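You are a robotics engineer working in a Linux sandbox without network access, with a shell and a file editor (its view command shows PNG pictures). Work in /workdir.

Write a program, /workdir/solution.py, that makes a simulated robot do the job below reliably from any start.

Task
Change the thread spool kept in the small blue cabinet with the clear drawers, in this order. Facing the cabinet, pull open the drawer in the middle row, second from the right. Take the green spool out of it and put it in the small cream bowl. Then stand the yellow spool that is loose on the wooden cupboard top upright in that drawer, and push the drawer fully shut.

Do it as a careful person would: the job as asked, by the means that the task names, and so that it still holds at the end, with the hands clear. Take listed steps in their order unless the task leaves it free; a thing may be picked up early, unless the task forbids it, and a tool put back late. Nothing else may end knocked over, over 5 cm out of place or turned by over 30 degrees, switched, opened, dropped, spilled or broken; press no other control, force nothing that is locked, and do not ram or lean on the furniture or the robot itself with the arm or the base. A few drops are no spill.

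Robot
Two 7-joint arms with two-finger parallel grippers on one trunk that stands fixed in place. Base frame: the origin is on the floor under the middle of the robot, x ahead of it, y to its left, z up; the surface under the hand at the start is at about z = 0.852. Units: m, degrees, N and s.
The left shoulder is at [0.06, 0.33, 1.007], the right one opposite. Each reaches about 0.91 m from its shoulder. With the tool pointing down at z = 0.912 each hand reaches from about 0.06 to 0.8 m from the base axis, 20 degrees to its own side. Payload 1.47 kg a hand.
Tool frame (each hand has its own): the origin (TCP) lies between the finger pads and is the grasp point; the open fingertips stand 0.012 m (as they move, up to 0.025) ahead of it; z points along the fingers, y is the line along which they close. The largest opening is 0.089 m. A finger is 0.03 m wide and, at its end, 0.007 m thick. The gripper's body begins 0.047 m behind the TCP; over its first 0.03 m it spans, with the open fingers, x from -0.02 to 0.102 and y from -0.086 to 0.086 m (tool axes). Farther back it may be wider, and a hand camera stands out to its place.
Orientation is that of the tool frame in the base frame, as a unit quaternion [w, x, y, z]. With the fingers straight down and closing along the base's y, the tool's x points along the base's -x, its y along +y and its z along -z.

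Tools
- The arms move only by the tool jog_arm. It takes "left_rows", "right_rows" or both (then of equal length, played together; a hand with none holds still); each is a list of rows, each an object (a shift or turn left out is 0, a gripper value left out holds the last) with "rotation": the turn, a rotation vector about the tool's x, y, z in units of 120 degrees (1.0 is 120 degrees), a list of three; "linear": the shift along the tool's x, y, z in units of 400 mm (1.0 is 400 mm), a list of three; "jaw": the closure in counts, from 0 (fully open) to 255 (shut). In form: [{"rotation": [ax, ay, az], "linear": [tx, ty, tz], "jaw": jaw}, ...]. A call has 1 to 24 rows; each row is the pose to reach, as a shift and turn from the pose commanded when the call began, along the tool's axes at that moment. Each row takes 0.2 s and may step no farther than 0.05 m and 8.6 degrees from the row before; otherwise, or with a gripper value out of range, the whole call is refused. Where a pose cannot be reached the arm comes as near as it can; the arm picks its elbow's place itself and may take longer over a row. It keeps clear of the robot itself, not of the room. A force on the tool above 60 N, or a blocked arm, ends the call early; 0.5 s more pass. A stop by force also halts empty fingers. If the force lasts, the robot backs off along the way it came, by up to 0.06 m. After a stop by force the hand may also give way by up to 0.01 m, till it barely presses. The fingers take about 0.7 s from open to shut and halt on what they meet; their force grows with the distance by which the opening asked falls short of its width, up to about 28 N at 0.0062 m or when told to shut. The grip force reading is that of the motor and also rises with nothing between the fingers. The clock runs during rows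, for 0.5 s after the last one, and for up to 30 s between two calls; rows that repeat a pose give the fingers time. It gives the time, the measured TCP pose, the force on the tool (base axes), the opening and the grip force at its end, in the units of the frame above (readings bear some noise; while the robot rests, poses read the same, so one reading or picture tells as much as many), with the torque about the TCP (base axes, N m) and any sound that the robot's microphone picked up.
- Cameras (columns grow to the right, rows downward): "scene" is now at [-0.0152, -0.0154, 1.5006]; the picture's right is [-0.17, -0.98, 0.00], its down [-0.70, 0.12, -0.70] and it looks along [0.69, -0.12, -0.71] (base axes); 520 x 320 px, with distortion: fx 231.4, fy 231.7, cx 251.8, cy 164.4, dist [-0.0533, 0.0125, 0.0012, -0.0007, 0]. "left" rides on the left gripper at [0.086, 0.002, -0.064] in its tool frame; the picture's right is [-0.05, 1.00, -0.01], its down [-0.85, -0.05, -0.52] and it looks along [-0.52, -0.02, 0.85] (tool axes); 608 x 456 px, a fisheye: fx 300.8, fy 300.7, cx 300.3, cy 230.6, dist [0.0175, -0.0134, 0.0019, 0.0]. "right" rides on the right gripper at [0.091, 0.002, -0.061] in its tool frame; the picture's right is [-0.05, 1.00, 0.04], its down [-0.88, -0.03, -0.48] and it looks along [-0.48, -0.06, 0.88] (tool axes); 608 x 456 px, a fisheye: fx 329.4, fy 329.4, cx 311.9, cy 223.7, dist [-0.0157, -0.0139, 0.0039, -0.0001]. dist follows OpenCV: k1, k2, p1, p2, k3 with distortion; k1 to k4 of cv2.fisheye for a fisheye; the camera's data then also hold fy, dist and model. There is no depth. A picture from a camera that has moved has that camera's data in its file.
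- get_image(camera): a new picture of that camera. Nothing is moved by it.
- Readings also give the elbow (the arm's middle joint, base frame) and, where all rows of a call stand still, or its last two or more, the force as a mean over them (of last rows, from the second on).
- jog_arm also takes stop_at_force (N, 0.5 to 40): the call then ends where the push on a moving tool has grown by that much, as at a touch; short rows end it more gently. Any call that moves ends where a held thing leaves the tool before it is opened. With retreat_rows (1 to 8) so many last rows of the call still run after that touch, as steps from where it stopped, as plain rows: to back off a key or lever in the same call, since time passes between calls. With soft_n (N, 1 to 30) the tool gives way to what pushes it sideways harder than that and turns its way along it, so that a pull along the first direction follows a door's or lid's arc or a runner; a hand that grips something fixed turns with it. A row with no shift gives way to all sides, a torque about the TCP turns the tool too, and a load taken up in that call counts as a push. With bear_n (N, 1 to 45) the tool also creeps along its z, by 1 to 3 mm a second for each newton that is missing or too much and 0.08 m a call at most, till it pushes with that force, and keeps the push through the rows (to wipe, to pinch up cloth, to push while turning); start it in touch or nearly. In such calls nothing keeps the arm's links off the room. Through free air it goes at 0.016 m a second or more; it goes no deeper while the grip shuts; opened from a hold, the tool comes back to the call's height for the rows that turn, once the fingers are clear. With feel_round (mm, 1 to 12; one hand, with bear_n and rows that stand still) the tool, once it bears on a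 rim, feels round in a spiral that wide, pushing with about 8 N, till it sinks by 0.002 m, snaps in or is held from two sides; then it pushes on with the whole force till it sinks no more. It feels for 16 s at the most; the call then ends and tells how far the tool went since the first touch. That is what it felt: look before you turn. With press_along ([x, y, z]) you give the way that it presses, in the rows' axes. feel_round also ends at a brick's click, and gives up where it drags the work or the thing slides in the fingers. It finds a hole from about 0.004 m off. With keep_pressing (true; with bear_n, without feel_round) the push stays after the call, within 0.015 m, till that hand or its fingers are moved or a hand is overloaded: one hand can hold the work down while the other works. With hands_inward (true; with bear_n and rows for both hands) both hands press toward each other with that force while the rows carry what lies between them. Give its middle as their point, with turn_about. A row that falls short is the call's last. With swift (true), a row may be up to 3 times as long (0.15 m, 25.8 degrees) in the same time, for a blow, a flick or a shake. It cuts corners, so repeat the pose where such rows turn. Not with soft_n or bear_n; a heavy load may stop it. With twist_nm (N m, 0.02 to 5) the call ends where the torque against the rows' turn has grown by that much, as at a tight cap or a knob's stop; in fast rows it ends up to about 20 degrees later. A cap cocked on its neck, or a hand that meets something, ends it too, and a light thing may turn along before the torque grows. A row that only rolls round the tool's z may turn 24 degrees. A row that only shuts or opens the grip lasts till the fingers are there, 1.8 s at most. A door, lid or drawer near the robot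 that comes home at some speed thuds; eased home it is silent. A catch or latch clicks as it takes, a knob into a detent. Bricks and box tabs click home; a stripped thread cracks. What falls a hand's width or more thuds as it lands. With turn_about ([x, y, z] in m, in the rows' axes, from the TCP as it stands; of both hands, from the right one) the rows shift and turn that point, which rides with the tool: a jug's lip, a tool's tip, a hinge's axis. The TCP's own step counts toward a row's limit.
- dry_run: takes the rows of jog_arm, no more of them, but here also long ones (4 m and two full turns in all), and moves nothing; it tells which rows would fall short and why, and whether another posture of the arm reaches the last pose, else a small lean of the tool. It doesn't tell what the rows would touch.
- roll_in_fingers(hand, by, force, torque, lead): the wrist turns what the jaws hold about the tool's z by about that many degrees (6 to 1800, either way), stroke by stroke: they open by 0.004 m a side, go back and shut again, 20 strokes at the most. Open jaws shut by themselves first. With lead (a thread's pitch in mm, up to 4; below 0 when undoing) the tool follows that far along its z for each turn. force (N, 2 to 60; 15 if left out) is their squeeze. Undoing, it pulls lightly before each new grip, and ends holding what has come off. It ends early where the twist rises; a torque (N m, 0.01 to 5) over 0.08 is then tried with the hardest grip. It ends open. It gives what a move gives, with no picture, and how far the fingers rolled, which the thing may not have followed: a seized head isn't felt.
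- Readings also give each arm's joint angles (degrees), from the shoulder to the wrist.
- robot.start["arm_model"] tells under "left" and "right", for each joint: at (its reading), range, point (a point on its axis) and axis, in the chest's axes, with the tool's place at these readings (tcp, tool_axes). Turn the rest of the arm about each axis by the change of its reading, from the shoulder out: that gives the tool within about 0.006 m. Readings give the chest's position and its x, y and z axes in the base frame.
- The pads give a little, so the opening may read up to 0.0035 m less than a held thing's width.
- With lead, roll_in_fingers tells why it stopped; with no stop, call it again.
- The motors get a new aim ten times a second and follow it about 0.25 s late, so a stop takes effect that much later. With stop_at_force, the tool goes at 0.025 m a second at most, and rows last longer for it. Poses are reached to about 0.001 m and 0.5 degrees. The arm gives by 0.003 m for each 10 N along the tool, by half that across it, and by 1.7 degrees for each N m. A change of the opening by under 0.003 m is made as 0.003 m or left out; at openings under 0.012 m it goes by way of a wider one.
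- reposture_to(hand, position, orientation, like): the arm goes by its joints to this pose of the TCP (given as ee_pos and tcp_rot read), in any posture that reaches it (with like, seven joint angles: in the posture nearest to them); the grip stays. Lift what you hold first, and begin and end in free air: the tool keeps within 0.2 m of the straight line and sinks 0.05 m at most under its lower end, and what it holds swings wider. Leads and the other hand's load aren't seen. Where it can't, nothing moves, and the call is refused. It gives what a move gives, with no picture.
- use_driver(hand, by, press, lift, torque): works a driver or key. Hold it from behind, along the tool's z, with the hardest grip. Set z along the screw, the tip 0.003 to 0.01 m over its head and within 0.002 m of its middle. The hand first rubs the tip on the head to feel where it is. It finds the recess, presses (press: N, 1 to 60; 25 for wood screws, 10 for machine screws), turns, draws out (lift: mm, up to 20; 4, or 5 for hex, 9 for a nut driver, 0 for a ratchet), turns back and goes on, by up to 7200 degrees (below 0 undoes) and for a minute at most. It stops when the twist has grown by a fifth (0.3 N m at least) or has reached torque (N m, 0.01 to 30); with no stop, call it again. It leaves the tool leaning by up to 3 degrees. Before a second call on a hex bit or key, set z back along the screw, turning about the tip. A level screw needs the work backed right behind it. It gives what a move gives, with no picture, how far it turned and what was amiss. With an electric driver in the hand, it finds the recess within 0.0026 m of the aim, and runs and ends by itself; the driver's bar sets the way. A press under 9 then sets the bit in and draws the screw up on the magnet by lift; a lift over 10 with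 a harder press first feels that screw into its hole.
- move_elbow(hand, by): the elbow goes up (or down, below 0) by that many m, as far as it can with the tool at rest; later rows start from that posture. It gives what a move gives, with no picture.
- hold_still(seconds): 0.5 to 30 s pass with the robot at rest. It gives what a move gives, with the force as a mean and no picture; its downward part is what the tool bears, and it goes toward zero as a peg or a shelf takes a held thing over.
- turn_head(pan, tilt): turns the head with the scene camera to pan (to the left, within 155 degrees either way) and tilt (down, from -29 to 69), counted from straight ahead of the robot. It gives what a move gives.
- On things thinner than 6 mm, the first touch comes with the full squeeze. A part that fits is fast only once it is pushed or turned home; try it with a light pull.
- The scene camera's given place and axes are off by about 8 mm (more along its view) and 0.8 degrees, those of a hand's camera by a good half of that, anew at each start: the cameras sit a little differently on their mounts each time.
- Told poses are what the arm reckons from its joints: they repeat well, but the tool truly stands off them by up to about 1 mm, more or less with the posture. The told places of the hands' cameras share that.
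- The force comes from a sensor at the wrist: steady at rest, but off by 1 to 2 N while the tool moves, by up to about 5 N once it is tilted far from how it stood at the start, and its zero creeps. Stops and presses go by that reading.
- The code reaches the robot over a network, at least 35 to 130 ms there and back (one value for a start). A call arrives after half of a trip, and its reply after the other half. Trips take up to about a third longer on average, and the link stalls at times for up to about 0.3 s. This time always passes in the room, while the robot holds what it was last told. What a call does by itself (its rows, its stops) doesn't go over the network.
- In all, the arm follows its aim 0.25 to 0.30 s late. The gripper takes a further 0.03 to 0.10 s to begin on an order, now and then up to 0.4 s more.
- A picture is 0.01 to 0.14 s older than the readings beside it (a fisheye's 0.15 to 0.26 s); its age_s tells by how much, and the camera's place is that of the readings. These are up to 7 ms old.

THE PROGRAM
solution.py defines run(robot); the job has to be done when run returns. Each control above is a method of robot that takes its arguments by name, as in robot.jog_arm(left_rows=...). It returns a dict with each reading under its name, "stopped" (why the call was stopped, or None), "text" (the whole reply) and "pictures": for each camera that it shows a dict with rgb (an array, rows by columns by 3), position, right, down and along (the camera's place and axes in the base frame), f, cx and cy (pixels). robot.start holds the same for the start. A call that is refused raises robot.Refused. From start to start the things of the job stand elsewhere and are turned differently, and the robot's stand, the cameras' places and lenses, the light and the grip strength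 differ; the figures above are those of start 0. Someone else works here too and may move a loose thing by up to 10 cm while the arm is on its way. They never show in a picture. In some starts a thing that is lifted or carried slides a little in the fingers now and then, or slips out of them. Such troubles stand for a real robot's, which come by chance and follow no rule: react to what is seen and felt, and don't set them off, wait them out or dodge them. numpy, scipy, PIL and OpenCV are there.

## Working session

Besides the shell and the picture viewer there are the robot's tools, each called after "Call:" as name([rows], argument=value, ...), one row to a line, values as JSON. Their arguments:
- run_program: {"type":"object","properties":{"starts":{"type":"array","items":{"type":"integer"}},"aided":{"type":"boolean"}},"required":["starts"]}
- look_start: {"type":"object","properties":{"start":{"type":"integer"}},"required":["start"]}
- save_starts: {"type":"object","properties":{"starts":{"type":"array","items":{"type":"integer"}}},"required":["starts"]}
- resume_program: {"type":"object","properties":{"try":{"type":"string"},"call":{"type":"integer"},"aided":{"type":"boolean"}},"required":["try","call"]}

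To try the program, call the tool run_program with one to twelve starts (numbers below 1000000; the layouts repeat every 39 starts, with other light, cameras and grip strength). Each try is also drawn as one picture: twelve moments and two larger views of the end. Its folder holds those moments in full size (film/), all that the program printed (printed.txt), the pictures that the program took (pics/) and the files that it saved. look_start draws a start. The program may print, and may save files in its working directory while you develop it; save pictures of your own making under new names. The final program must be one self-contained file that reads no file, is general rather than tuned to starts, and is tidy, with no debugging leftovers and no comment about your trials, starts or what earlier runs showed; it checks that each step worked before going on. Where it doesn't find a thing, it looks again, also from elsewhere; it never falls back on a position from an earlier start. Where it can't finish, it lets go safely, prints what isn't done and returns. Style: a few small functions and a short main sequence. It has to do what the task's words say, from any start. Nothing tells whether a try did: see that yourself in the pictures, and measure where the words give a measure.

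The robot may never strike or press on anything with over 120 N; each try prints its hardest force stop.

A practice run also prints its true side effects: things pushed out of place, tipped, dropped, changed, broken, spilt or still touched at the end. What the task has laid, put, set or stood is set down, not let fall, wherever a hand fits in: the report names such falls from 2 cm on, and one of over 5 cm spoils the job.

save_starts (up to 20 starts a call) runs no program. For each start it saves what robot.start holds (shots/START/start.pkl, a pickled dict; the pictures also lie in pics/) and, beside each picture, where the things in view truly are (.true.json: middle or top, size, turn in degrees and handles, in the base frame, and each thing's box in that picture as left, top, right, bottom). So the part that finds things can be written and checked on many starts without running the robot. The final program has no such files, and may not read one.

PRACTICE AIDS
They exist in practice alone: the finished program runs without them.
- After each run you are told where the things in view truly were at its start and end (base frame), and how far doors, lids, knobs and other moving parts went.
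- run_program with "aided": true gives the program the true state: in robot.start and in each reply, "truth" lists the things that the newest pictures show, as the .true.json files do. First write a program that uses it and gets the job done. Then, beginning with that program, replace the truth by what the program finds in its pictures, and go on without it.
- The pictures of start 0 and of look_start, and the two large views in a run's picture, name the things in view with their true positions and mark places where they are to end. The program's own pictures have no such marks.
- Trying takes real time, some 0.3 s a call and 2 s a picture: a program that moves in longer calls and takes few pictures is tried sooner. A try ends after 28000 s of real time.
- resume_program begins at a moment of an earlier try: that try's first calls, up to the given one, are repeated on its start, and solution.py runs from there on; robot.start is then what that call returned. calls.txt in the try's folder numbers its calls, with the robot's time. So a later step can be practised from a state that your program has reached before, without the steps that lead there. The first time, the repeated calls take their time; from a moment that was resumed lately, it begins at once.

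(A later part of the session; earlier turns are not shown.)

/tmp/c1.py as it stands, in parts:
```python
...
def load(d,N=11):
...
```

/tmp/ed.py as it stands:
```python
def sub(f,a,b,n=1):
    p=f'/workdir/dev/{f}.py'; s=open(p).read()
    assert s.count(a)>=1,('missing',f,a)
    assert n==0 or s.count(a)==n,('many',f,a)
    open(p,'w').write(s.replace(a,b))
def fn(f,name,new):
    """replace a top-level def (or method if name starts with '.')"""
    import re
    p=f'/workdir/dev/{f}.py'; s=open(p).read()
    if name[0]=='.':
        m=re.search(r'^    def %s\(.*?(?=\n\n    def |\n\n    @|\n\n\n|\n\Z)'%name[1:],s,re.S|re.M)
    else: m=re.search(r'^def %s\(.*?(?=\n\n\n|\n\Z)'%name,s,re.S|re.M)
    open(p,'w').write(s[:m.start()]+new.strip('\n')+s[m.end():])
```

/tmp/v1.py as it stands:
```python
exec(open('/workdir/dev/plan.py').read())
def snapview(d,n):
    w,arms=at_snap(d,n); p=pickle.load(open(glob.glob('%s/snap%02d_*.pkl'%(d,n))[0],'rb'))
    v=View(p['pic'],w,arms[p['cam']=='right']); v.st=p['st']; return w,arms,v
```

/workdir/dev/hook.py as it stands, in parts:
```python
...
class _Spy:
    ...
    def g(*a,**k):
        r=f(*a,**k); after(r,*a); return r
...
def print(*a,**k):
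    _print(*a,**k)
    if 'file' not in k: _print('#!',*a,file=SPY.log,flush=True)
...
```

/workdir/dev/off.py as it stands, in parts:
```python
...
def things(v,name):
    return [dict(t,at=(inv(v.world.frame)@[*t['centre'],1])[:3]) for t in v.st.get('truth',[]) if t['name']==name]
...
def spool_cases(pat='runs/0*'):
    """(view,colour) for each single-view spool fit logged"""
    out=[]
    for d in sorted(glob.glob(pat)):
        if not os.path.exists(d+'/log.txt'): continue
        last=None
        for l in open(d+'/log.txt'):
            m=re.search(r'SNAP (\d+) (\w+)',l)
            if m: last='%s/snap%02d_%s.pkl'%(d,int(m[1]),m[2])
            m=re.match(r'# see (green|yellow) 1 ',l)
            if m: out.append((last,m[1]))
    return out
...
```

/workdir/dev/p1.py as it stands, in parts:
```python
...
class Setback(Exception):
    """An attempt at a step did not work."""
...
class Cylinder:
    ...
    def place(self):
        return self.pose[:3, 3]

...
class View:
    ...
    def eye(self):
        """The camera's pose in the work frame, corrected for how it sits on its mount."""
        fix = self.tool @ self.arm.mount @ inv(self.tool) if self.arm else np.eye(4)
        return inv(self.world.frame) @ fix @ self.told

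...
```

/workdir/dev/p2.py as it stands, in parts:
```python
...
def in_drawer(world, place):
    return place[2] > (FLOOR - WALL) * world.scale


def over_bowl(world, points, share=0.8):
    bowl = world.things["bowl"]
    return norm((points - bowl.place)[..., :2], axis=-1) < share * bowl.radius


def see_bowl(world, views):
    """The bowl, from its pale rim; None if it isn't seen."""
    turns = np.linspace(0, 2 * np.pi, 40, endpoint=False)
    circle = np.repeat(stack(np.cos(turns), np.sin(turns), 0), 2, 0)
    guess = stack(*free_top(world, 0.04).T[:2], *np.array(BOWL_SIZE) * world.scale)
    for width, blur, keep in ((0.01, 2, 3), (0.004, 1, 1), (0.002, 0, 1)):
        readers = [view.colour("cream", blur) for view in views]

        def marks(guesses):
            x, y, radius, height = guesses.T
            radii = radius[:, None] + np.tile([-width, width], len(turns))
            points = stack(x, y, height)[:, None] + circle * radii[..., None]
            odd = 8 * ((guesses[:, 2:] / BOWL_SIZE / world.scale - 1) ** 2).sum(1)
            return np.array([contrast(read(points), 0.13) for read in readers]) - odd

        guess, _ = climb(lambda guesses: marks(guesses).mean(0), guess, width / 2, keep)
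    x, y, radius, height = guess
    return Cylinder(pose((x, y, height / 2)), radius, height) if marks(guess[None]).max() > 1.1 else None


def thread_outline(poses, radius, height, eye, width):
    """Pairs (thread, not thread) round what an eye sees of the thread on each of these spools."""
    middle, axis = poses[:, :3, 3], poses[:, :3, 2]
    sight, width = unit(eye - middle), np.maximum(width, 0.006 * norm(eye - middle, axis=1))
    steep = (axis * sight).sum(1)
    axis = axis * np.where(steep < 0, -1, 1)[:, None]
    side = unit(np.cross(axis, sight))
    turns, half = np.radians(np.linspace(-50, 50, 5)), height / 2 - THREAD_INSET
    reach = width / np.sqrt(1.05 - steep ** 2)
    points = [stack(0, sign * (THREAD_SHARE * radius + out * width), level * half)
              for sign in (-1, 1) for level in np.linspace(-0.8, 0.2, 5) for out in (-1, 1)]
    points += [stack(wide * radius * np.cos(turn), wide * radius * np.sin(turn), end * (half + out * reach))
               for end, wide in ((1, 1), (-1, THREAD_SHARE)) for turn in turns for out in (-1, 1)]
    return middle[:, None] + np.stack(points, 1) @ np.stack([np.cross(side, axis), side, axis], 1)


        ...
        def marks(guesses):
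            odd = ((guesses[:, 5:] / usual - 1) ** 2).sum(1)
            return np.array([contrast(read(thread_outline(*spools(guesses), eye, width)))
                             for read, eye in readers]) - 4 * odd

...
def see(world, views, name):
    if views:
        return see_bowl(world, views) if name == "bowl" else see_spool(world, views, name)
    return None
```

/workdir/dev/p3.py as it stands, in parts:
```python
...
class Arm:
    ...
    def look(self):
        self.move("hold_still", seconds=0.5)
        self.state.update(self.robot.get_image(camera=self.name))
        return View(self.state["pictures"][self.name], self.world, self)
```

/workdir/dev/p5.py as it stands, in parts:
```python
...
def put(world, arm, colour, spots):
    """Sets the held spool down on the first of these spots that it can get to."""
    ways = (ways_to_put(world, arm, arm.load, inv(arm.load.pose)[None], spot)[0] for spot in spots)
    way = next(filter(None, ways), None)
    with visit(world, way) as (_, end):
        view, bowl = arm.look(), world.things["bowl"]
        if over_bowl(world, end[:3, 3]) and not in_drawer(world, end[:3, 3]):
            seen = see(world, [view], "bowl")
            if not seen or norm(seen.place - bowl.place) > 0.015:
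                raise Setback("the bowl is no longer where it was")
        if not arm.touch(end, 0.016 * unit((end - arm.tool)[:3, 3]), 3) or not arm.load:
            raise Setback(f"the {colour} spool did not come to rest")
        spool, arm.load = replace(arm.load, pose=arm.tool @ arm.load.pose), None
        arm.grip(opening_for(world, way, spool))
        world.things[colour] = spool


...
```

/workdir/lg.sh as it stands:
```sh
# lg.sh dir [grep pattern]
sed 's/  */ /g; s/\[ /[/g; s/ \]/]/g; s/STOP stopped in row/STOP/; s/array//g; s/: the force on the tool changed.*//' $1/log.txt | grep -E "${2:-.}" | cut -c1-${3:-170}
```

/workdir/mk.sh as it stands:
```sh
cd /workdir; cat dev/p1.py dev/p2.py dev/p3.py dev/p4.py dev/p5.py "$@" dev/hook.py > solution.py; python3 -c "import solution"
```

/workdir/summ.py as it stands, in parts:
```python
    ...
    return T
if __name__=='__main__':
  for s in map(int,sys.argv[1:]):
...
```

Call:
run_program(starts=[86,117,118,119,120,121,122,123,124,125], aided=true)

```text
start 86: the program ran to its end; ended at 362 s after 196 calls; force stops 0; side effects: none; picture: runs/050_start86/film.png
truly, at the start (base frame, m): middle third trimmings cabinet drawer middle [0.571, 0.601, 0.924], slid to 0.0258 (shut 0.0, open 0.129); thread spool middle [0.541, 0.56, 0.93], turned 146.0 degrees; small bowl middle [0.473, 0.484, 0.851], turned 171.0 degrees; thread spool middle [0.796, 0.517, 0.849], turned 175.0 degrees; button middle [0.471, 0.668, 0.981], turned -45.0 degrees
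truly, at the end (base frame, m): middle third trimmings cabinet drawer middle [0.589, 0.619, 0.924], slid to -0.0 (shut 0.0, open 0.129); thread spool middle [0.472, 0.481, 0.856], turned 142.0 degrees; small bowl middle [0.474, 0.484, 0.851], turned 171.0 degrees; thread spool middle [0.574, 0.602, 0.93], turned 143.0 degrees; middle third trimmings cabinet drawer inside top [0.59, 0.621, 0.909], turned -45.0 degrees
truly, parts that move: middle third trimmings cabinet drawer slides from 0 (shut) to 129 (open) mm: 25.8 at the start, 0 to 129.3 on the way, -0 at the end; dial turns from 0 (shut) to 355 (open) degrees: 0 at the start, 0 to 0 on the way, 0 at the end; top right trimmings cabinet drawer slides from 0 (shut) to 129 (open) mm: 0 at the start, 0 to 0 on the way, 0 at the end; middle right trimmings cabinet drawer slides from 0 (shut) to 129 (open) mm: 0 at the start, 0 to 0 on the way, 0 at the end; top third trimmings cabinet drawer slides from 0 (shut) to 129 (open) mm: 0 at the start, 0 to 0 on the way, 0 at the end; bottom right trimmings cabinet drawer slides from 0 (shut) to 129 (open) mm: 0 at the start, 0 to 0 on the way, 0 at the end; top second trimmings cabinet drawer slides from 0 (shut) to 129 (open) mm: 0 at the start, 0 to 0 on the way, 0 at the end; top left trimmings cabinet drawer slides from 0 (shut) to 129 (open) mm: 0 at the start, 0 to 0 on the way, 0 at the end
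The spool is changed and the drawer is shut.
cpu 48 calls 196

start 117: the program ran to its end; ended at 642 s after 359 calls; force stops 0; side effects: none; picture: runs/050_start117/film.png
truly, at the start (base frame, m): middle third trimmings cabinet drawer middle [0.721, 0.107, 0.951], slid to 0.0 (shut 0.0, open 0.132); thread spool middle [0.719, 0.099, 0.957], turned -40.0 degrees; small bowl middle [0.487, 0.13, 0.875], turned 108.0 degrees; thread spool middle [0.654, -0.123, 0.873], turned -176.0 degrees; middle third trimmings cabinet drawer inside top [0.723, 0.107, 0.936], turned -95.0 degrees; dial middle [0.491, -0.349, 0.903], turned to 0.0 degrees (shut 0.0, open 355.0); button middle [0.657, -0.011, 1.009], turned -65.0 degrees; drying timer middle [0.491, -0.349, 0.871], turned -95.0 degrees; button middle [0.681, 0.232, 1.009], turned -95.0 degrees; button middle [0.672, 0.09, 1.009], turned 92.0 degrees; top right trimmings cabinet drawer middle [0.711, -0.001, 1.023], slid to 0.0 (shut 0.0, open 0.132); button middle [0.704, 0.029, 1.009], turned 6.0 degrees; water bottle cap middle [0.633, -0.427, 1.061], turned -95.0 degrees; button middle [0.692, 0.34, 1.009], turned -95.0 degrees; button middle [0.704, -0.014, 0.938], turned -173.0 degrees; button middle [0.729, 0.006, 1.009], turned 95.0 degrees
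truly, at the end (base frame, m): middle third trimmings cabinet drawer middle [0.721, 0.107, 0.951], slid to 0.0 (shut 0.0, open 0.132); thread spool middle [0.484, 0.129, 0.88], turned -40.0 degrees; small bowl middle [0.487, 0.13, 0.875], turned 108.0 degrees; thread spool middle [0.696, 0.109, 0.957], turned -162.0 degrees; water bottle cap middle [0.633, -0.427, 1.061], turned -95.0 degrees; dial middle [0.491, -0.349, 0.903], turned to 0.0 degrees (shut 0.0, open 355.0); drying timer middle [0.491, -0.349, 0.871], turned -95.0 degrees; button middle [0.692, 0.34, 1.009], turned -95.0 degrees; button middle [0.681, 0.232, 1.009], turned -95.0 degrees
truly, parts that move: middle third trimmings cabinet drawer slides from 0 (shut) to 132 (open) mm: 0 at the start, 0 to 132.5 on the way, 0 at the end; dial turns from 0 (shut) to 355 (open) degrees: 0 at the start, 0 to 0 on the way, 0 at the end; top right trimmings cabinet drawer slides from 0 (shut) to 132 (open) mm: 0 at the start, 0 to 0 on the way, 0 at the end; top second trimmings cabinet drawer slides from 0 (shut) to 132 (open) mm: 0 at the start, 0 to 0 on the way, 0 at the end; middle right trimmings cabinet drawer slides from 0 (shut) to 132 (open) mm: 0 at the start, 0 to 0 on the way, 0 at the end; spotlight switch rocker turns from -7 (shut) to 7 (open) degrees: 7 at the start, 7 to 7 on the way, 7 at the end; top third trimmings cabinet drawer slides from 0 (shut) to 132 (open) mm: 0 at the start, 0 to 0 on the way, 0 at the end; middle second trimmings cabinet drawer slides from 0 (shut) to 132 (open) mm: 0 at the start, 0 to 0 on the way, 0 at the end
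Setback: stopped (right hand): the held thing left the tool; the commanded pose is now the measured one
Setback: the yellow spool did not come along
The spool is changed and the drawer is shut.
cpu 80 calls 359

start 118: the program ran to its end; ended at 238 s after 143 calls; force stops 0; side effects: none; picture: runs/050_start118/film.png
truly, at the start (base frame, m): middle third trimmings cabinet drawer middle [0.615, 0.112, 0.847], slid to 0.0 (shut 0.0, open 0.117); small bowl middle [0.47, 0.297, 0.78], turned 153.0 degrees; thread spool middle [0.362, 0.044, 0.78], turned 10.0 degrees; button middle [0.564, 0.313, 0.898], turned -89.0 degrees; top left trimmings cabinet drawer middle [0.61, 0.303, 0.91], slid to 0.0 (shut 0.0, open 0.117); button middle [0.602, 0.303, 0.898], turned 131.0 degrees; button middle [0.597, 0.217, 0.898], turned 35.0 degrees; top second trimmings cabinet drawer middle [0.612, 0.208, 0.91], slid to 0.0 (shut 0.0, open 0.117); middle left trimmings cabinet drawer middle [0.61, 0.303, 0.847], slid to 0.0 (shut 0.0, open 0.117); crayon middle [0.612, 0.303, 0.837], turned 1.0 degrees; crayon middle [0.612, 0.279, 0.837], turned 4.0 degrees; crayon middle [0.611, 0.328, 0.837], turned -2.0 degrees; middle second trimmings cabinet drawer middle [0.612, 0.208, 0.847], slid to 0.0 (shut 0.0, open 0.117); button middle [0.576, 0.1, 0.898], turned 112.0 degrees; crayon middle [0.614, 0.195, 0.837], turned 3.0 degrees; top third trimmings cabinet drawer middle [0.615, 0.112, 0.91], slid to 0.0 (shut 0.0, open 0.117)
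truly, at the end (base frame, m): middle third trimmings cabinet drawer middle [0.615, 0.112, 0.847], slid to -0.0 (shut 0.0, open 0.117); thread spool middle [0.47, 0.296, 0.786], turned 118.0 degrees; small bowl middle [0.471, 0.297, 0.78], turned 153.0 degrees; thread spool middle [0.591, 0.11, 0.854], turned 40.0 degrees; water bottle cap middle [0.594, -0.367, 0.943], turned -89.0 degrees; button middle [0.564, 0.313, 0.898], turned -89.0 degrees
truly, parts that move: middle third trimmings cabinet drawer slides from 0 (shut) to 117 (open) mm: 0 at the start, 0 to 117.1 on the way, -0 at the end; top left trimmings cabinet drawer slides from 0 (shut) to 117 (open) mm: 0 at the start, 0 to 0 on the way, 0 at the end; top second trimmings cabinet drawer slides from 0 (shut) to 117 (open) mm: 0 at the start, 0 to 0 on the way, 0 at the end; middle left trimmings cabinet drawer slides from 0 (shut) to 117 (open) mm: 0 at the start, 0 to 0 on the way, 0 at the end; middle second trimmings cabinet drawer slides from 0 (shut) to 117 (open) mm: 0 at the start, 0 to 0 on the way, 0 at the end; top third trimmings cabinet drawer slides from 0 (shut) to 117 (open) mm: 0 at the start, 0 to 0 on the way, 0 at the end; dial turns from 0 (shut) to 355 (open) degrees: 0 at the start, 0 to 0 on the way, 0 at the end; top right trimmings cabinet drawer slides from 0 (shut) to 117 (open) mm: 0 at the start, 0 to 0 on the way, 0 at the end
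The spool is changed and the drawer is shut.
cpu 27 calls 143

start 119: the program ran to its end; ended at 319 s after 191 calls; force stops 0; side effects: none; picture: runs/050_start119/film.png
truly, at the start (base frame, m): middle third trimmings cabinet drawer middle [0.619, 0.072, 0.95], slid to 0.0263 (shut 0.0, open 0.134); small bowl middle [0.448, 0.04, 0.876], turned -10.0 degrees; thread spool middle [0.51, 0.158, 0.875], turned 2.0 degrees; middle third trimmings cabinet drawer inside top [0.621, 0.072, 0.935], turned -97.0 degrees; dial middle [0.433, -0.142, 0.901], turned to 0.0 degrees (shut 0.0, open 355.0); button middle [0.621, 0.196, 1.009], turned -17.0 degrees; button middle [0.62, 0.305, 1.009], turned 83.0 degrees; button middle [0.617, 0.152, 1.009], turned -118.0 degrees; button middle [0.596, -0.034, 1.009], turned -79.0 degrees; drying timer middle [0.433, -0.142, 0.868], turned -97.0 degrees; button middle [0.588, -0.002, 1.009], turned -99.0 degrees; top second trimmings cabinet drawer middle [0.658, 0.178, 1.022], slid to 0.0 (shut 0.0, open 0.134); button middle [0.661, 0.287, 1.009], turned -57.0 degrees; top left trimmings cabinet drawer middle [0.67, 0.286, 1.022], slid to 0.0 (shut 0.0, open 0.134); button middle [0.67, 0.21, 1.009], turned 10.0 degrees; button middle [0.575, -0.05, 0.937], turned -78.0 degrees
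truly, at the end (base frame, m): middle third trimmings cabinet drawer middle [0.645, 0.069, 0.95], slid to -0.0 (shut 0.0, open 0.134); thread spool middle [0.451, 0.041, 0.883], turned -174.0 degrees; small bowl middle [0.448, 0.04, 0.876], turned -10.0 degrees; thread spool middle [0.621, 0.071, 0.959], turned -12.0 degrees; water bottle cap middle [0.546, -0.469, 1.053], turned -97.0 degrees; button middle [0.62, 0.305, 1.009], turned 83.0 degrees; button middle [0.621, 0.196, 1.009], turned -17.0 degrees; water bottle middle [0.546, -0.469, 0.954], turned -97.0 degrees; dial middle [0.433, -0.142, 0.901], turned to 0.0 degrees (shut 0.0, open 355.0); top left trimmings cabinet drawer middle [0.67, 0.286, 1.022], slid to 0.0 (shut 0.0, open 0.134); button middle [0.617, 0.152, 1.009], turned -118.0 degrees; top second trimmings cabinet drawer middle [0.658, 0.178, 1.022], slid to 0.0 (shut 0.0, open 0.134); button middle [0.67, 0.21, 1.009], turned 10.0 degrees; drying timer middle [0.433, -0.142, 0.868], turned -97.0 degrees
truly, parts that move: middle third trimmings cabinet drawer slides from 0 (shut) to 134 (open) mm: 26.3 at the start, -0 to 133.8 on the way, -0 at the end; dial turns from 0 (shut) to 355 (open) degrees: 0 at the start, 0 to 0 on the way, 0 at the end; top second trimmings cabinet drawer slides from 0 (shut) to 134 (open) mm: 0 at the start, 0 to 0 on the way, 0 at the end; top left trimmings cabinet drawer slides from 0 (shut) to 134 (open) mm: 0 at the start, 0 to 0 on the way, 0 at the end; top right trimmings cabinet drawer slides from 0 (shut) to 134 (open) mm: 0 at the start, 0 to 0 on the way, 0 at the end; middle right trimmings cabinet drawer slides from 0 (shut) to 134 (open) mm: 0 at the start, 0 to 0 on the way, 0 at the end; top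 third trimmings cabinet drawer slides from 0 (shut) to 134 (open) mm: 0 at the start, 0 to 0 on the way, 0 at the end; bottom right trimmings cabinet drawer slides from 0 (shut) to 134 (open) mm: 0 at the start, 0 to 0 on the way, 0 at the end
Setback: the yellow spool is no longer where it was
The spool is changed and the drawer is shut.
cpu 33 calls 191

start 120: the program ran to its end; ended at 353 s after 213 calls; force stops 0; side effects: none; picture: runs/050_start120/film.png
truly, at the start (base frame, m): middle third trimmings cabinet drawer middle [0.932, 0.015, 0.922], slid to 0.0254 (shut 0.0, open 0.128); thread spool middle [0.943, 0.023, 0.928], turned -88.0 degrees; small bowl middle [0.689, 0.031, 0.849], turned -81.0 degrees; thread spool middle [0.932, -0.293, 0.847], turned 154.0 degrees; middle third trimmings cabinet drawer inside top [0.933, 0.014, 0.907], turned -94.0 degrees
truly, at the end (base frame, m): middle third trimmings cabinet drawer middle [0.957, 0.013, 0.922], slid to -0.0 (shut 0.0, open 0.128); thread spool middle [0.686, 0.031, 0.854], turned -71.0 degrees; small bowl middle [0.689, 0.031, 0.849], turned -81.0 degrees; thread spool middle [0.934, 0.013, 0.928], turned -33.0 degrees; middle third trimmings cabinet drawer inside top [0.959, 0.013, 0.907], turned -94.0 degrees
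truly, parts that move: middle third trimmings cabinet drawer slides from 0 (shut) to 128 (open) mm: 25.4 at the start, 0 to 128.1 on the way, -0 at the end; dial turns from 0 (shut) to 355 (open) degrees: 0 at the start, 0 to 0 on the way, 0 at the end; spotlight switch rocker turns from -7 (shut) to 7 (open) degrees: 7 at the start, 7 to 7 on the way, 7 at the end; top right trimmings cabinet drawer slides from 0 (shut) to 128 (open) mm: 0 at the start, 0 to 0 on the way, 0 at the end; middle right trimmings cabinet drawer slides from 0 (shut) to 128 (open) mm: 0 at the start, 0 to 0 on the way, 0 at the end; top third trimmings cabinet drawer slides from 0 (shut) to 128 (open) mm: 0 at the start, 0 to 0 on the way, 0 at the end; bottom right trimmings cabinet drawer slides from 0 (shut) to 128 (open) mm: 0 at the start, 0 to 0 on the way, 0 at the end; top second trimmings cabinet drawer slides from 0 (shut) to 128 (open) mm: 0 at the start, 0 to 0 on the way, 0 at the end
Setback: the drawer did not go all the way
Setback: the yellow spool did not come along
Setback: stopped (right hand): the held thing left the tool; the commanded pose is now the measured one
The spool is changed and the drawer is shut.
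cpu 37 calls 213

start 121: the program ran to its end; ended at 337 s after 184 calls; force stops 0; side effects: none; picture: runs/050_start121/film.png
truly, at the start (base frame, m): middle third trimmings cabinet drawer middle [0.716, 0.139, 0.958], slid to 0.0 (shut 0.0, open 0.134); thread spool middle [0.741, 0.147, 0.966], turned 142.0 degrees; small bowl middle [0.516, 0.142, 0.884], turned 109.0 degrees; thread spool middle [0.418, -0.091, 0.881], turned 139.0 degrees; middle third trimmings cabinet drawer inside top [0.718, 0.139, 0.942], turned -92.0 degrees; dial middle [0.519, -0.113, 0.909], turned to 0.0 degrees (shut 0.0, open 355.0); drying timer middle [0.519, -0.113, 0.876], turned -92.0 degrees; button middle [0.676, 0.029, 1.016], turned -85.0 degrees; button middle [0.674, 0.149, 1.016], turned -60.0 degrees; button middle [0.672, 0.124, 1.016], turned -131.0 degrees; button middle [0.679, 0.285, 1.016], turned -76.0 degrees; top right trimmings cabinet drawer middle [0.712, 0.03, 1.03], slid to 0.0 (shut 0.0, open 0.134); button middle [0.705, 0.217, 1.016], turned -90.0 degrees; button middle [0.712, 0.059, 1.016], turned -45.0 degrees; top third trimmings cabinet drawer middle [0.716, 0.139, 1.03], slid to 0.0 (shut 0.0, open 0.134); top second trimmings cabinet drawer middle [0.72, 0.248, 1.03], slid to 0.0 (shut 0.0, open 0.134)
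truly, at the end (base frame, m): middle third trimmings cabinet drawer middle [0.716, 0.139, 0.958], slid to -0.0 (shut 0.0, open 0.134); thread spool middle [0.517, 0.142, 0.889], turned 142.0 degrees; small bowl middle [0.516, 0.142, 0.884], turned 109.0 degrees; thread spool middle [0.691, 0.139, 0.966], turned 169.0 degrees; water bottle cap middle [0.659, -0.405, 1.056], turned -92.0 degrees; button middle [0.672, 0.372, 1.016], turned -92.0 degrees; button middle [0.679, 0.285, 1.016], turned -76.0 degrees
truly, parts that move: middle third trimmings cabinet drawer slides from 0 (shut) to 134 (open) mm: 0 at the start, 0 to 133.9 on the way, -0 at the end; dial turns from 0 (shut) to 355 (open) degrees: 0 at the start, 0 to 0 on the way, 0 at the end; top right trimmings cabinet drawer slides from 0 (shut) to 134 (open) mm: 0 at the start, 0 to 0 on the way, 0 at the end; top third trimmings cabinet drawer slides from 0 (shut) to 134 (open) mm: 0 at the start, 0 to 0 on the way, 0 at the end; top second trimmings cabinet drawer slides from 0 (shut) to 134 (open) mm: 0 at the start, 0 to 0 on the way, 0 at the end; top left trimmings cabinet drawer slides from 0 (shut) to 134 (open) mm: 0 at the start, 0 to 0 on the way, 0 at the end; middle right trimmings cabinet drawer slides from 0 (shut) to 134 (open) mm: 0 at the start, 0 to 0 on the way, 0 at the end; spotlight switch rocker turns from -7 (shut) to 7 (open) degrees: 7 at the start, 7 to 7 on the way, 7 at the end
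The spool is changed and the drawer is shut.
cpu 53 calls 184

start 122: the program ran to its end; ended at 293 s after 169 calls; force stops 0; side effects: none; picture: runs/050_start122/film.png
truly, at the start (base frame, m): middle third trimmings cabinet drawer middle [0.655, 0.179, 0.858], slid to -0.0 (shut 0.0, open 0.12); small bowl middle [0.54, -0.052, 0.79], turned 89.0 degrees; thread spool middle [0.548, -0.296, 0.789], turned 68.0 degrees; button middle [0.6, 0.285, 0.91], turned -86.0 degrees; button middle [0.613, 0.07, 0.91], turned -65.0 degrees; button middle [0.633, 0.157, 0.91], turned -105.0 degrees; dial middle [0.516, -0.203, 0.814], turned to 0.0 degrees (shut 0.0, open 355.0); button middle [0.64, 0.202, 0.91], turned 12.0 degrees; top third trimmings cabinet drawer middle [0.655, 0.179, 0.923], slid to 0.0 (shut 0.0, open 0.12); button middle [0.644, 0.101, 0.91], turned 10.0 degrees; top second trimmings cabinet drawer middle [0.647, 0.277, 0.923], slid to 0.0 (shut 0.0, open 0.12); top right trimmings cabinet drawer middle [0.662, 0.081, 0.923], slid to 0.0 (shut 0.0, open 0.12); button middle [0.668, 0.162, 0.91], turned -57.0 degrees; button middle [0.654, 0.255, 0.91], turned 79.0 degrees; drying timer middle [0.516, -0.203, 0.785], turned -86.0 degrees; button middle [0.592, 0.382, 0.91], turned -86.0 degrees
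truly, at the end (base frame, m): middle third trimmings cabinet drawer middle [0.655, 0.179, 0.858], slid to -0.0 (shut 0.0, open 0.12); thread spool middle [0.538, -0.054, 0.796], turned -61.0 degrees; small bowl middle [0.541, -0.053, 0.79], turned 89.0 degrees; thread spool middle [0.629, 0.179, 0.865], turned 113.0 degrees; button middle [0.592, 0.382, 0.91], turned -86.0 degrees; button middle [0.6, 0.285, 0.91], turned -86.0 degrees
truly, parts that move: middle third trimmings cabinet drawer slides from 0 (shut) to 120 (open) mm: -0 at the start, -0 to 119.9 on the way, -0 at the end; dial turns from 0 (shut) to 355 (open) degrees: 0 at the start, 0 to 0 on the way, 0 at the end; top third trimmings cabinet drawer slides from 0 (shut) to 120 (open) mm: 0 at the start, 0 to 0 on the way, 0 at the end; top second trimmings cabinet drawer slides from 0 (shut) to 120 (open) mm: 0 at the start, 0 to 0 on the way, 0 at the end; top right trimmings cabinet drawer slides from 0 (shut) to 120 (open) mm: 0 at the start, 0 to 0 on the way, 0 at the end; top left trimmings cabinet drawer slides from 0 (shut) to 120 (open) mm: 0 at the start, 0 to 0 on the way, 0 at the end; middle second trimmings cabinet drawer slides from 0 (shut) to 120 (open) mm: 0 at the start, 0 to 0 on the way, 0 at the end; middle left trimmings cabinet drawer slides from 0 (shut) to 120 (open) mm: 0 at the start, 0 to 0 on the way, 0 at the end
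The spool is changed and the drawer is shut.
cpu 37 calls 169

start 123: the program ran to its end; ended at 498 s after 307 calls; force stops 0; side effects: none; picture: runs/050_start123/film.png
truly, at the start (base frame, m): middle third trimmings cabinet drawer middle [0.593, 0.066, 0.888], slid to 0.0 (shut 0.0, open 0.125); small bowl middle [0.395, 0.096, 0.816], turned 173.0 degrees; thread spool middle [0.519, -0.297, 0.816], turned 73.0 degrees; button middle [0.558, 0.185, 0.942], turned -97.0 degrees; button middle [0.551, -0.043, 0.942], turned -42.0 degrees; button middle [0.559, 0.066, 0.942], turned -97.0 degrees; button middle [0.57, 0.286, 0.942], turned -97.0 degrees; top second trimmings cabinet drawer middle [0.605, 0.168, 0.955], slid to 0.0 (shut 0.0, open 0.125); button middle [0.597, 0.152, 0.942], turned -32.0 degrees; top right trimmings cabinet drawer middle [0.582, -0.035, 0.955], slid to 0.0 (shut 0.0, open 0.125); button middle [0.567, -0.024, 0.942], turned -127.0 degrees; top third trimmings cabinet drawer middle [0.593, 0.066, 0.955], slid to 0.0 (shut 0.0, open 0.125); top left trimmings cabinet drawer middle [0.616, 0.269, 0.955], slid to 0.0 (shut 0.0, open 0.125); button middle [0.608, 0.27, 0.942], turned -57.0 degrees; button middle [0.587, 0.045, 0.942], turned -26.0 degrees; water bottle cap middle [0.501, -0.435, 1.003], turned -97.0 degrees
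truly, at the end (base frame, m): middle third trimmings cabinet drawer middle [0.593, 0.066, 0.888], slid to -0.0 (shut 0.0, open 0.125); thread spool middle [0.395, 0.096, 0.822], turned 55.0 degrees; small bowl middle [0.396, 0.096, 0.816], turned 173.0 degrees; thread spool middle [0.569, 0.068, 0.895], turned 119.0 degrees; water bottle cap middle [0.501, -0.435, 1.003], turned -97.0 degrees; button middle [0.57, 0.286, 0.942], turned -97.0 degrees; dial middle [0.371, -0.338, 0.842], turned to 0.0 degrees (shut 0.0, open 355.0); button middle [0.558, 0.185, 0.942], turned -97.0 degrees; top left trimmings cabinet drawer middle [0.616, 0.269, 0.955], slid to 0.0 (shut 0.0, open 0.125); water bottle middle [0.501, -0.435, 0.901], turned -97.0 degrees; top second trimmings cabinet drawer middle [0.605, 0.168, 0.955], slid to 0.0 (shut 0.0, open 0.125)
truly, parts that move: middle third trimmings cabinet drawer slides from 0 (shut) to 125 (open) mm: 0 at the start, 0 to 124.8 on the way, -0 at the end; top second trimmings cabinet drawer slides from 0 (shut) to 125 (open) mm: 0 at the start, 0 to 0 on the way, 0 at the end; top right trimmings cabinet drawer slides from 0 (shut) to 125 (open) mm: 0 at the start, 0 to 0 on the way, 0 at the end; top third trimmings cabinet drawer slides from 0 (shut) to 125 (open) mm: 0 at the start, 0 to 0 on the way, 0 at the end; top left trimmings cabinet drawer slides from 0 (shut) to 125 (open) mm: 0 at the start, 0 to 0 on the way, 0 at the end; middle left trimmings cabinet drawer slides from 0 (shut) to 125 (open) mm: 0 at the start, 0 to 0 on the way, 0 at the end; dial turns from 0 (shut) to 355 (open) degrees: 0 at the start, 0 to 0 on the way, 0 at the end; middle right trimmings cabinet drawer slides from 0 (shut) to 125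 (open) mm: 0 at the start, 0 to 0 on the way, 0 at the end
Setback: the bowl is no longer where it was
Setback: the bowl is no longer where it was
Setback: the bowl is no longer where it was
Setback: the bowl is no longer where it was
Setback: the bowl is no longer where it was
Setback: the bowl is no longer where it was
Setback: the bowl is no longer where it was
Setback: the bowl is no longer where it was
Setback: the bowl is no longer where it was
Setback: the bowl is no longer where it was
Setback: the bowl is no longer where it was
The spool is changed and the drawer is shut.
cpu 44 calls 307

start 124: the program ran to its end; ended at 218 s after 133 calls; force stops 0; side effects: none; picture: runs/050_start124/film.png
truly, at the start (base frame, m): middle third trimmings cabinet drawer middle [0.692, 0.032, 0.973], slid to 0.0257 (shut 0.0, open 0.135); thread spool middle [0.64, 0.012, 0.98], turned -4.0 degrees; small bowl middle [0.483, 0.119, 0.897], turned 59.0 degrees; thread spool middle [0.508, -0.055, 0.895], turned 82.0 degrees; middle third trimmings cabinet drawer inside top [0.693, 0.032, 0.957], turned -88.0 degrees; button middle [0.661, 0.154, 1.032], turned 92.0 degrees; button middle [0.658, 0.264, 1.032], turned -88.0 degrees; button middle [0.674, -0.093, 1.032], turned -69.0 degrees; dial middle [0.539, -0.295, 0.924], turned to 0.0 degrees (shut 0.0, open 355.0); button middle [0.665, 0.044, 1.032], turned -88.0 degrees; button middle [0.701, 0.252, 1.032], turned -48.0 degrees; button middle [0.668, -0.066, 0.959], turned -88.0 degrees; top right trimmings cabinet drawer middle [0.721, -0.078, 1.046], slid to 0.0 (shut 0.0, open 0.135); top left trimmings cabinet drawer middle [0.71, 0.252, 1.046], slid to 0.0 (shut 0.0,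 open 0.135); top second trimmings cabinet drawer middle [0.714, 0.142, 1.046], slid to 0.0 (shut 0.0, open 0.135); drying timer middle [0.539, -0.295, 0.891], turned -88.0 degrees
truly, at the end (base frame, m): middle third trimmings cabinet drawer middle [0.717, 0.032, 0.973], slid to -0.0 (shut 0.0, open 0.135); thread spool middle [0.48, 0.118, 0.903], turned 41.0 degrees; small bowl middle [0.483, 0.119, 0.897], turned 59.0 degrees; thread spool middle [0.697, 0.031, 0.98], turned 66.0 degrees; middle third trimmings cabinet drawer inside top [0.719, 0.032, 0.957], turned -88.0 degrees; dial middle [0.539, -0.295, 0.924], turned to 0.0 degrees (shut 0.0, open 355.0); button middle [0.658, 0.264, 1.032], turned -88.0 degrees; drying timer middle [0.539, -0.295, 0.891], turned -88.0 degrees; button middle [0.661, 0.154, 1.032], turned 92.0 degrees; water bottle cap middle [0.697, -0.517, 1.095], turned -88.0 degrees; top left trimmings cabinet drawer middle [0.71, 0.252, 1.046], slid to 0.0 (shut 0.0, open 0.135)
truly, parts that move: middle third trimmings cabinet drawer slides from 0 (shut) to 135 (open) mm: 25.7 at the start, -0 to 134.5 on the way, -0 at the end; dial turns from 0 (shut) to 355 (open) degrees: 0 at the start, 0 to 0 on the way, 0 at the end; top right trimmings cabinet drawer slides from 0 (shut) to 135 (open) mm: 0 at the start, 0 to 0 on the way, 0 at the end; top left trimmings cabinet drawer slides from 0 (shut) to 135 (open) mm: 0 at the start, 0 to 0 on the way, 0 at the end; top second trimmings cabinet drawer slides from 0 (shut) to 135 (open) mm: 0 at the start, 0 to 0 on the way, 0 at the end; middle left trimmings cabinet drawer slides from 0 (shut) to 135 (open) mm: 0 at the start, 0 to 0 on the way, 0 at the end; top third trimmings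 cabinet drawer slides from 0 (shut) to 135 (open) mm: 0 at the start, 0 to 0 on the way, 0 at the end; middle right trimmings cabinet drawer slides from 0 (shut) to 135 (open) mm: 0 at the start, 0 to 0 on the way, 0 at the end
The spool is changed and the drawer is shut.
cpu 23 calls 133

start 125: the program ran to its end; ended at 386 s after 218 calls; force stops 0; side effects: none; picture: runs/050_start125/film.png
truly, at the start (base frame, m): middle third trimmings cabinet drawer middle [0.571, 0.601, 0.924], slid to 0.0258 (shut 0.0, open 0.129); thread spool middle [0.541, 0.56, 0.93], turned 146.0 degrees; small bowl middle [0.473, 0.484, 0.851], turned 171.0 degrees; thread spool middle [0.796, 0.517, 0.849], turned 175.0 degrees; middle third trimmings cabinet drawer inside top [0.572, 0.602, 0.909], turned -45.0 degrees; button middle [0.471, 0.668, 0.981], turned -45.0 degrees
truly, at the end (base frame, m): middle third trimmings cabinet drawer middle [0.589, 0.619, 0.924], slid to -0.0 (shut 0.0, open 0.129); thread spool middle [0.473, 0.483, 0.856], turned 147.0 degrees; small bowl middle [0.473, 0.484, 0.851], turned 171.0 degrees; thread spool middle [0.575, 0.604, 0.93], turned 144.0 degrees; middle third trimmings cabinet drawer inside top [0.59, 0.621, 0.909], turned -45.0 degrees
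truly, parts that move: middle third trimmings cabinet drawer slides from 0 (shut) to 129 (open) mm: 25.8 at the start, -0 to 129.3 on the way, -0 at the end; dial turns from 0 (shut) to 355 (open) degrees: 0 at the start, 0 to 0 on the way, 0 at the end; top right trimmings cabinet drawer slides from 0 (shut) to 129 (open) mm: 0 at the start, 0 to 0 on the way, 0 at the end; middle right trimmings cabinet drawer slides from 0 (shut) to 129 (open) mm: 0 at the start, 0 to 0 on the way, 0 at the end; top third trimmings cabinet drawer slides from 0 (shut) to 129 (open) mm: 0 at the start, 0 to 0 on the way, 0 at the end; bottom right trimmings cabinet drawer slides from 0 (shut) to 129 (open) mm: 0 at the start, 0 to 0 on the way, 0 at the end; top second trimmings cabinet drawer slides from 0 (shut) to 129 (open) mm: 0 at the start, 0 to 0 on the way, 0 at the end; top left trimmings cabinet drawer slides from 0 (shut) to 129 (open) mm: 0 at the start, 0 to 0 on the way, 0 at the end
Setback: the green spool is no longer where it was
The spool is changed and the drawer is shut.
cpu 56 calls 218
```

```bash
cd /workdir && sh lg.sh runs/050_start123 'see bowl|SNAP|#!' 90 | grep -B1 'see bowl' | grep -v '^--' | paste - - | sed 's/# see bowl//; s/q 0//' | sed -n '1,7p;24,27p'; sh lg.sh runs/050_start120 . 120 | grep -B6 -m1 "all the way" | sed 's/ q\[[^]]*\]//' | head -4;  sh lg.sh runs/050_start125 'see green|SNAP|#!|way' 100 | grep -B5 -m1 "no longer"; sh lg.sh runs/050_start119 'see yell|#!' 100 | grep -B2 -m1 "no longer"
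```

```text
35 SNAP 10 left	 9  [124.8 -6.1 21.6 60.9 43.2] True err [-0.5 0.8 0.1 0.4 -0.8] 0
51 SNAP 12 left	 1  [128.5 -5.9 22.7 59.4 45.3] True err [3.2 1. 1.2 -1.1 1.3] 0
73 SNAP 16 left	 1  [128.3 -5.9 22.7 59.5 45.4] True err [2.9 0.9 1.3 -1. 1.4] 0
104 SNAP 20 right	 1  [126.9 -6.3 22.7 59.8 45.3] True err [1.6 0.6 1.2 -0.7 1.3] 0
121 SNAP 23 right	 1  None None
126 SNAP 24 right	 1  [127.1 -6.6 23. 59.7 46.1] True err [1.8 0.3 1.6 -0.8 2.1] 0
130 SNAP 25 right	 1  None None
228 SNAP 45 right	 1  None None
233 SNAP 46 right	 1  [127.2 -6.4 22.7 59.8 45.3] True err [1.8 0.5 1.2 -0.7 1.3] 0
237 SNAP 47 right	 1  None None
242 SNAP 48 right	 1  [127.1 -6.1 22.7 59.7 45.3] True err [1.7 0.8 1.2 -0.8 1.3] 0
44 58.5 jog l j115 [47. -1.3 115.7] [0 35] F [-0.4 -2. 0.9] op 60.1 
45 63.0 jog l 13 [145. -0.8 114.7] [0 35] F [-0.6 -6.3 1.4] op 60.5 
46 65.3 jog l 10 [151.7 -1. 114.5] [0 35] F [-0.4 -4.2 1.5] op 60.5 STOP 9 (left hand)
47 66.3 jog l j46 [151.5 1.1 114.5] [0 35] F [-0.8 -0.9 0.2] op 72.4 
105 SNAP 21 left
# see green 1 q 0 [180.6 368.6 21.5 13.2 43.] True err [1.5 0.2 1. -0.8 1.] 0
# way ('left', ([0, 20]), 'gap 12.0 mark -12.1')
110 SNAP 22 left
# see green 1 q 0 [129.1 450.2 21.7 14. 43.4] True err [2.2 -0.7 1.2 -0. 1.4] 0
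#! Setback: the green spool is no longer where it was
# see yellow 1 q 0 [62.9 -73.5 24.7 15.5 49.4] True err [-1.6 -0.1 -0.5 1. -0.6] 0
# see yellow 1 q 0 [55.3 -156.3 24.8 15.3 49.6] True err [-1.1 1.6 -0.4 0.8 -0.4] 0
#! Setback: the yellow spool is no longer where it was
```

```bash
cd /workdir && python3 - <<'E'
import pickle,glob,cv2,numpy as np
ims=[pickle.load(open(glob.glob('/workdir/runs/050_start123/snap%02d*'%n)[0],'rb'))['pic']['rgb'] for n in (23,24)]
cv2.imwrite('/tmp/o.png',cv2.resize(np.hstack(ims),None,fx=.8,fy=.8)[...,::-1])
E
sh lg.sh runs/050_start120 . 120 | grep -B13 -m1 "all the way" | grep -v ' rep ' | head -7; sh lg.sh runs/050_start120 . 120 | grep -A24 -m1 "all the way" | grep -e " 10 " -e " 13 "; sh lg.sh runs/050_start120 'cab|drawer'|head -4
```

```text
39 SNAP 11 left
# drawer 18.0 [25.4]
# way ('left', ([0, 35]), 'gap 12.0 mark -4.5')
40 50.4 jog l j46 [93.5 6. 231.6] [0 35] F [-0.3 -0.9 0.] op 72.8 q[26 45 -1 49 -14 52 -152] 
42 54.3 jog l 10 [82.1 -0.5 164.5] [0 35] F [-0.5 -0.8 0.] op 72.8 q[24 47 1 57 -18 43 -149] 
43 57.3 jog l 6 [47. -0.3 115.8] [0 35] F [-0.7 -0.9 0.3] op 72.8 q[23 62 1 38 -17 46 -152] 
44 58.5 jog l j115 [47. -1.3 115.7] [0 35] F [-0.4 -2. 0.9] op 60.1 q[23 62 1 39 -17 46 -151] 
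52 74.4 jog l 10 [190.8 -0.2 164.5] [0 35] F [-0.9 -1.1 0.1] op 72.4 q[27 23 0 94 -26 31 -138] 
54 82.4 jog l 13 [49.3 0.3 114.8] [0 35] F [-0.7 -0.9 0.] op 72.4 q[22 61 4 40 -20 46 -150] 
55 83.4 jog l 10 [45.9 -0.7 115.4] [0 35] F [-0.3 -1. -0.3] op 72.4 q[22 63 4 37 -20 47 -151] 
60 91.2 jog l 10 [89.3 0.7 164.7] [0 35] F [-1. -1.1 0.2] op 72.4 q[24 45 1 60 -19 42 -149] 
63 99.7 jog l 13 [145. -0.9 115.1] [0 35] F [-0.8 -2.4 2.5] op 60.5 q[26 35 -1 85 -25 28 -139] 
64 102.8 jog l 10 [158.1 -0.8 114.9] [0 35] F [-2.4 -3.5 0.7] op 60.5 q[27 32 -1 89 -26 27 -137] STOP 13 (left hand)
# cab 5.31 0.966 err [-14. 2.7 -3.]
# cab 0.76 0.971 err [-0.4 0.6 1.1]
# cab 1.16 0.965 err [0.7 1.1 -0.1]
# drawer 18.0 [25.4]
```

View /tmp/o.png

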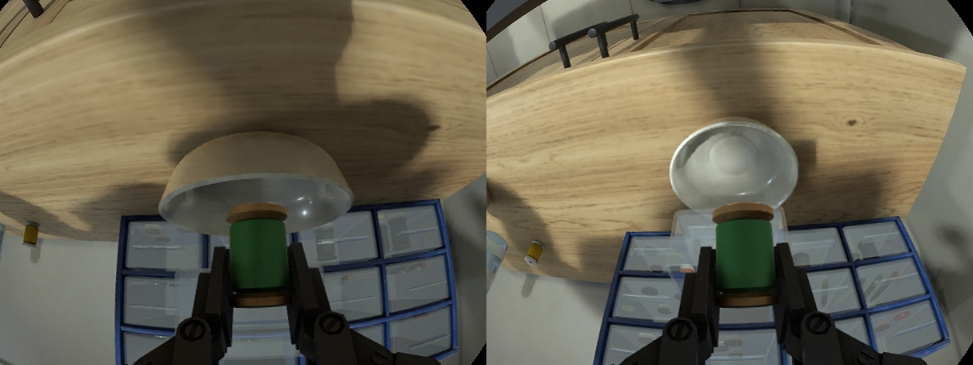

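```bash
cd /workdir && cat > /tmp/c2.py <<'E'
import os,re; os.environ['OMP_NUM_THREADS']=os.environ['OPENBLAS_NUM_THREADS']='1'
exec(open('/tmp/v1.py').read())
src=open('/workdir/dev/p2.py').read(); src=src[src.index('def see_bowl'):src.index('def thread_outline')]
exec(src[:src.index('    x, y, radius, height = guess\n')]+'    return guess,marks(guess[None]).max()\n')
from multiprocessing import Pool
cv2.setNumThreads(1)
def one(a):
    d,n=a; w,arms,v=snapview(d,n); g,m=see_bowl(w,[v]); t=[t for t in v.st['truth'] if t['name']=='small bowl']
    if not t: return
    p=(inv(w.frame)@[*t[0]['centre'],1])[:2]
    return d[5:],n,round(float(m),2),int(norm(g[:2]-p)*1000),int(norm(w.things['bowl'].place[:2]-p)*1000),int(v.eye[2,3]*1000)
if __name__=='__main__':
    J=[]
    for d in sorted(glob.glob('runs/0[2345]*_start*')):
        if not os.path.exists(d+'/snap05_scene.pkl'): continue
        L=open(d+'/log.txt').read()
        J+=[(d,int(n)) for n in re.findall(r'jog . 10 .*\n\d+ SNAP (\d+) .*\n(?:# load.*\n)?# see bowl',L)][:2]
    with Pool() as p: R=[r for r in p.map(one,J,1) if r]
    print(len(R)); R.sort(key=lambda r:r[2]); print(R[:10]); print([r for r in R if r[3]>8 or r[4]>10])
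E
time python3 /tmp/c2.py
```

```text
39
[('025_start61', 16, 0.98, 16, 4, 166), ('050_start123', 23, 1.0, 236, 1, 88), ('050_start123', 25, 1.04, 247, 1, 90), ('050_start119', 21, 1.17, 1, 2, 200), ('050_start118', 17, 1.22, 1, 0, 150), ('050_start124', 17, 1.6, 2, 2, 175), ('024_start24', 20, 1.86, 1, 1, 90), ('024_start38', 20, 1.87, 4, 2, 128), ('025_start66', 16, 1.89, 2, 1, 166), ('028_start44', 20, 1.9, 2, 2, 156)]
[('025_start61', 16, 0.98, 16, 4, 166), ('050_start123', 23, 1.0, 236, 1, 88), ('050_start123', 25, 1.04, 247, 1, 90)]
real	0m2.789s
user	0m4.156s
sys	0m0.467s
```

```bash
cd /workdir && python3 - <<'E'
exec(open('/tmp/ed.py').read())
sub('p5','''        view, bowl = arm.look(), world.things["bowl"]
        if over_bowl(world, end[:3, 3]) and not in_drawer(world, end[:3, 3]):
            seen = see(world, [view], "bowl")
            if not seen or norm(seen.place - bowl.place) > 0.015:
                raise Setback("the bowl is no longer where it was")
''','''        rechecked = any(over_bowl(world, miss[:3, 3], 0.5) for miss in world.misses)
        if colour == "green" and over_bowl(world, end[:3, 3]) and not rechecked:
            seen = see(world, [arm.look()], "bowl")
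            if not seen or norm(seen.place - world.things["bowl"].place) > 0.015:
                raise Setback("the bowl is not seen where it was")
''')
sub('p5','spool is no longer where it was','spool is not seen where it was')
import pickle,glob,numpy as np,os
n=0
for d in sorted(glob.glob('/workdir/runs/0*_start*')):
    if not os.path.exists(d+'/snap05_scene.pkl'): continue
    P=[t['centre'] for f in sorted(glob.glob(d+'/snap??_*.pkl')) for t in pickle.load(open(f,'rb'))['st'].get('truth') or [] if t['name']=='small bowl']; n+=1
    if P and np.ptp(P,axis=0).max()>.004: print(d,np.ptp(P,axis=0))
print(n)
E
grep -l "no longer" runs/*/printed.txt | wc -l
```

```text
/workdir/runs/016_start3 [0.032 0.08  0.   ]
75
11
```

```bash
cd /workdir && python3 - <<'E'
exec(open('/tmp/ed.py').read())
sub('p5','miss[:3, 3], 0.5)','miss[:3, 3])')
E
sh mk.sh; rm -rf /tmp/dev_bak4 && cp -r dev /tmp/dev_bak4; df -h /workdir | tail -1
```

```text
/dev/vda        252G  6.1G   76G   8% /
```

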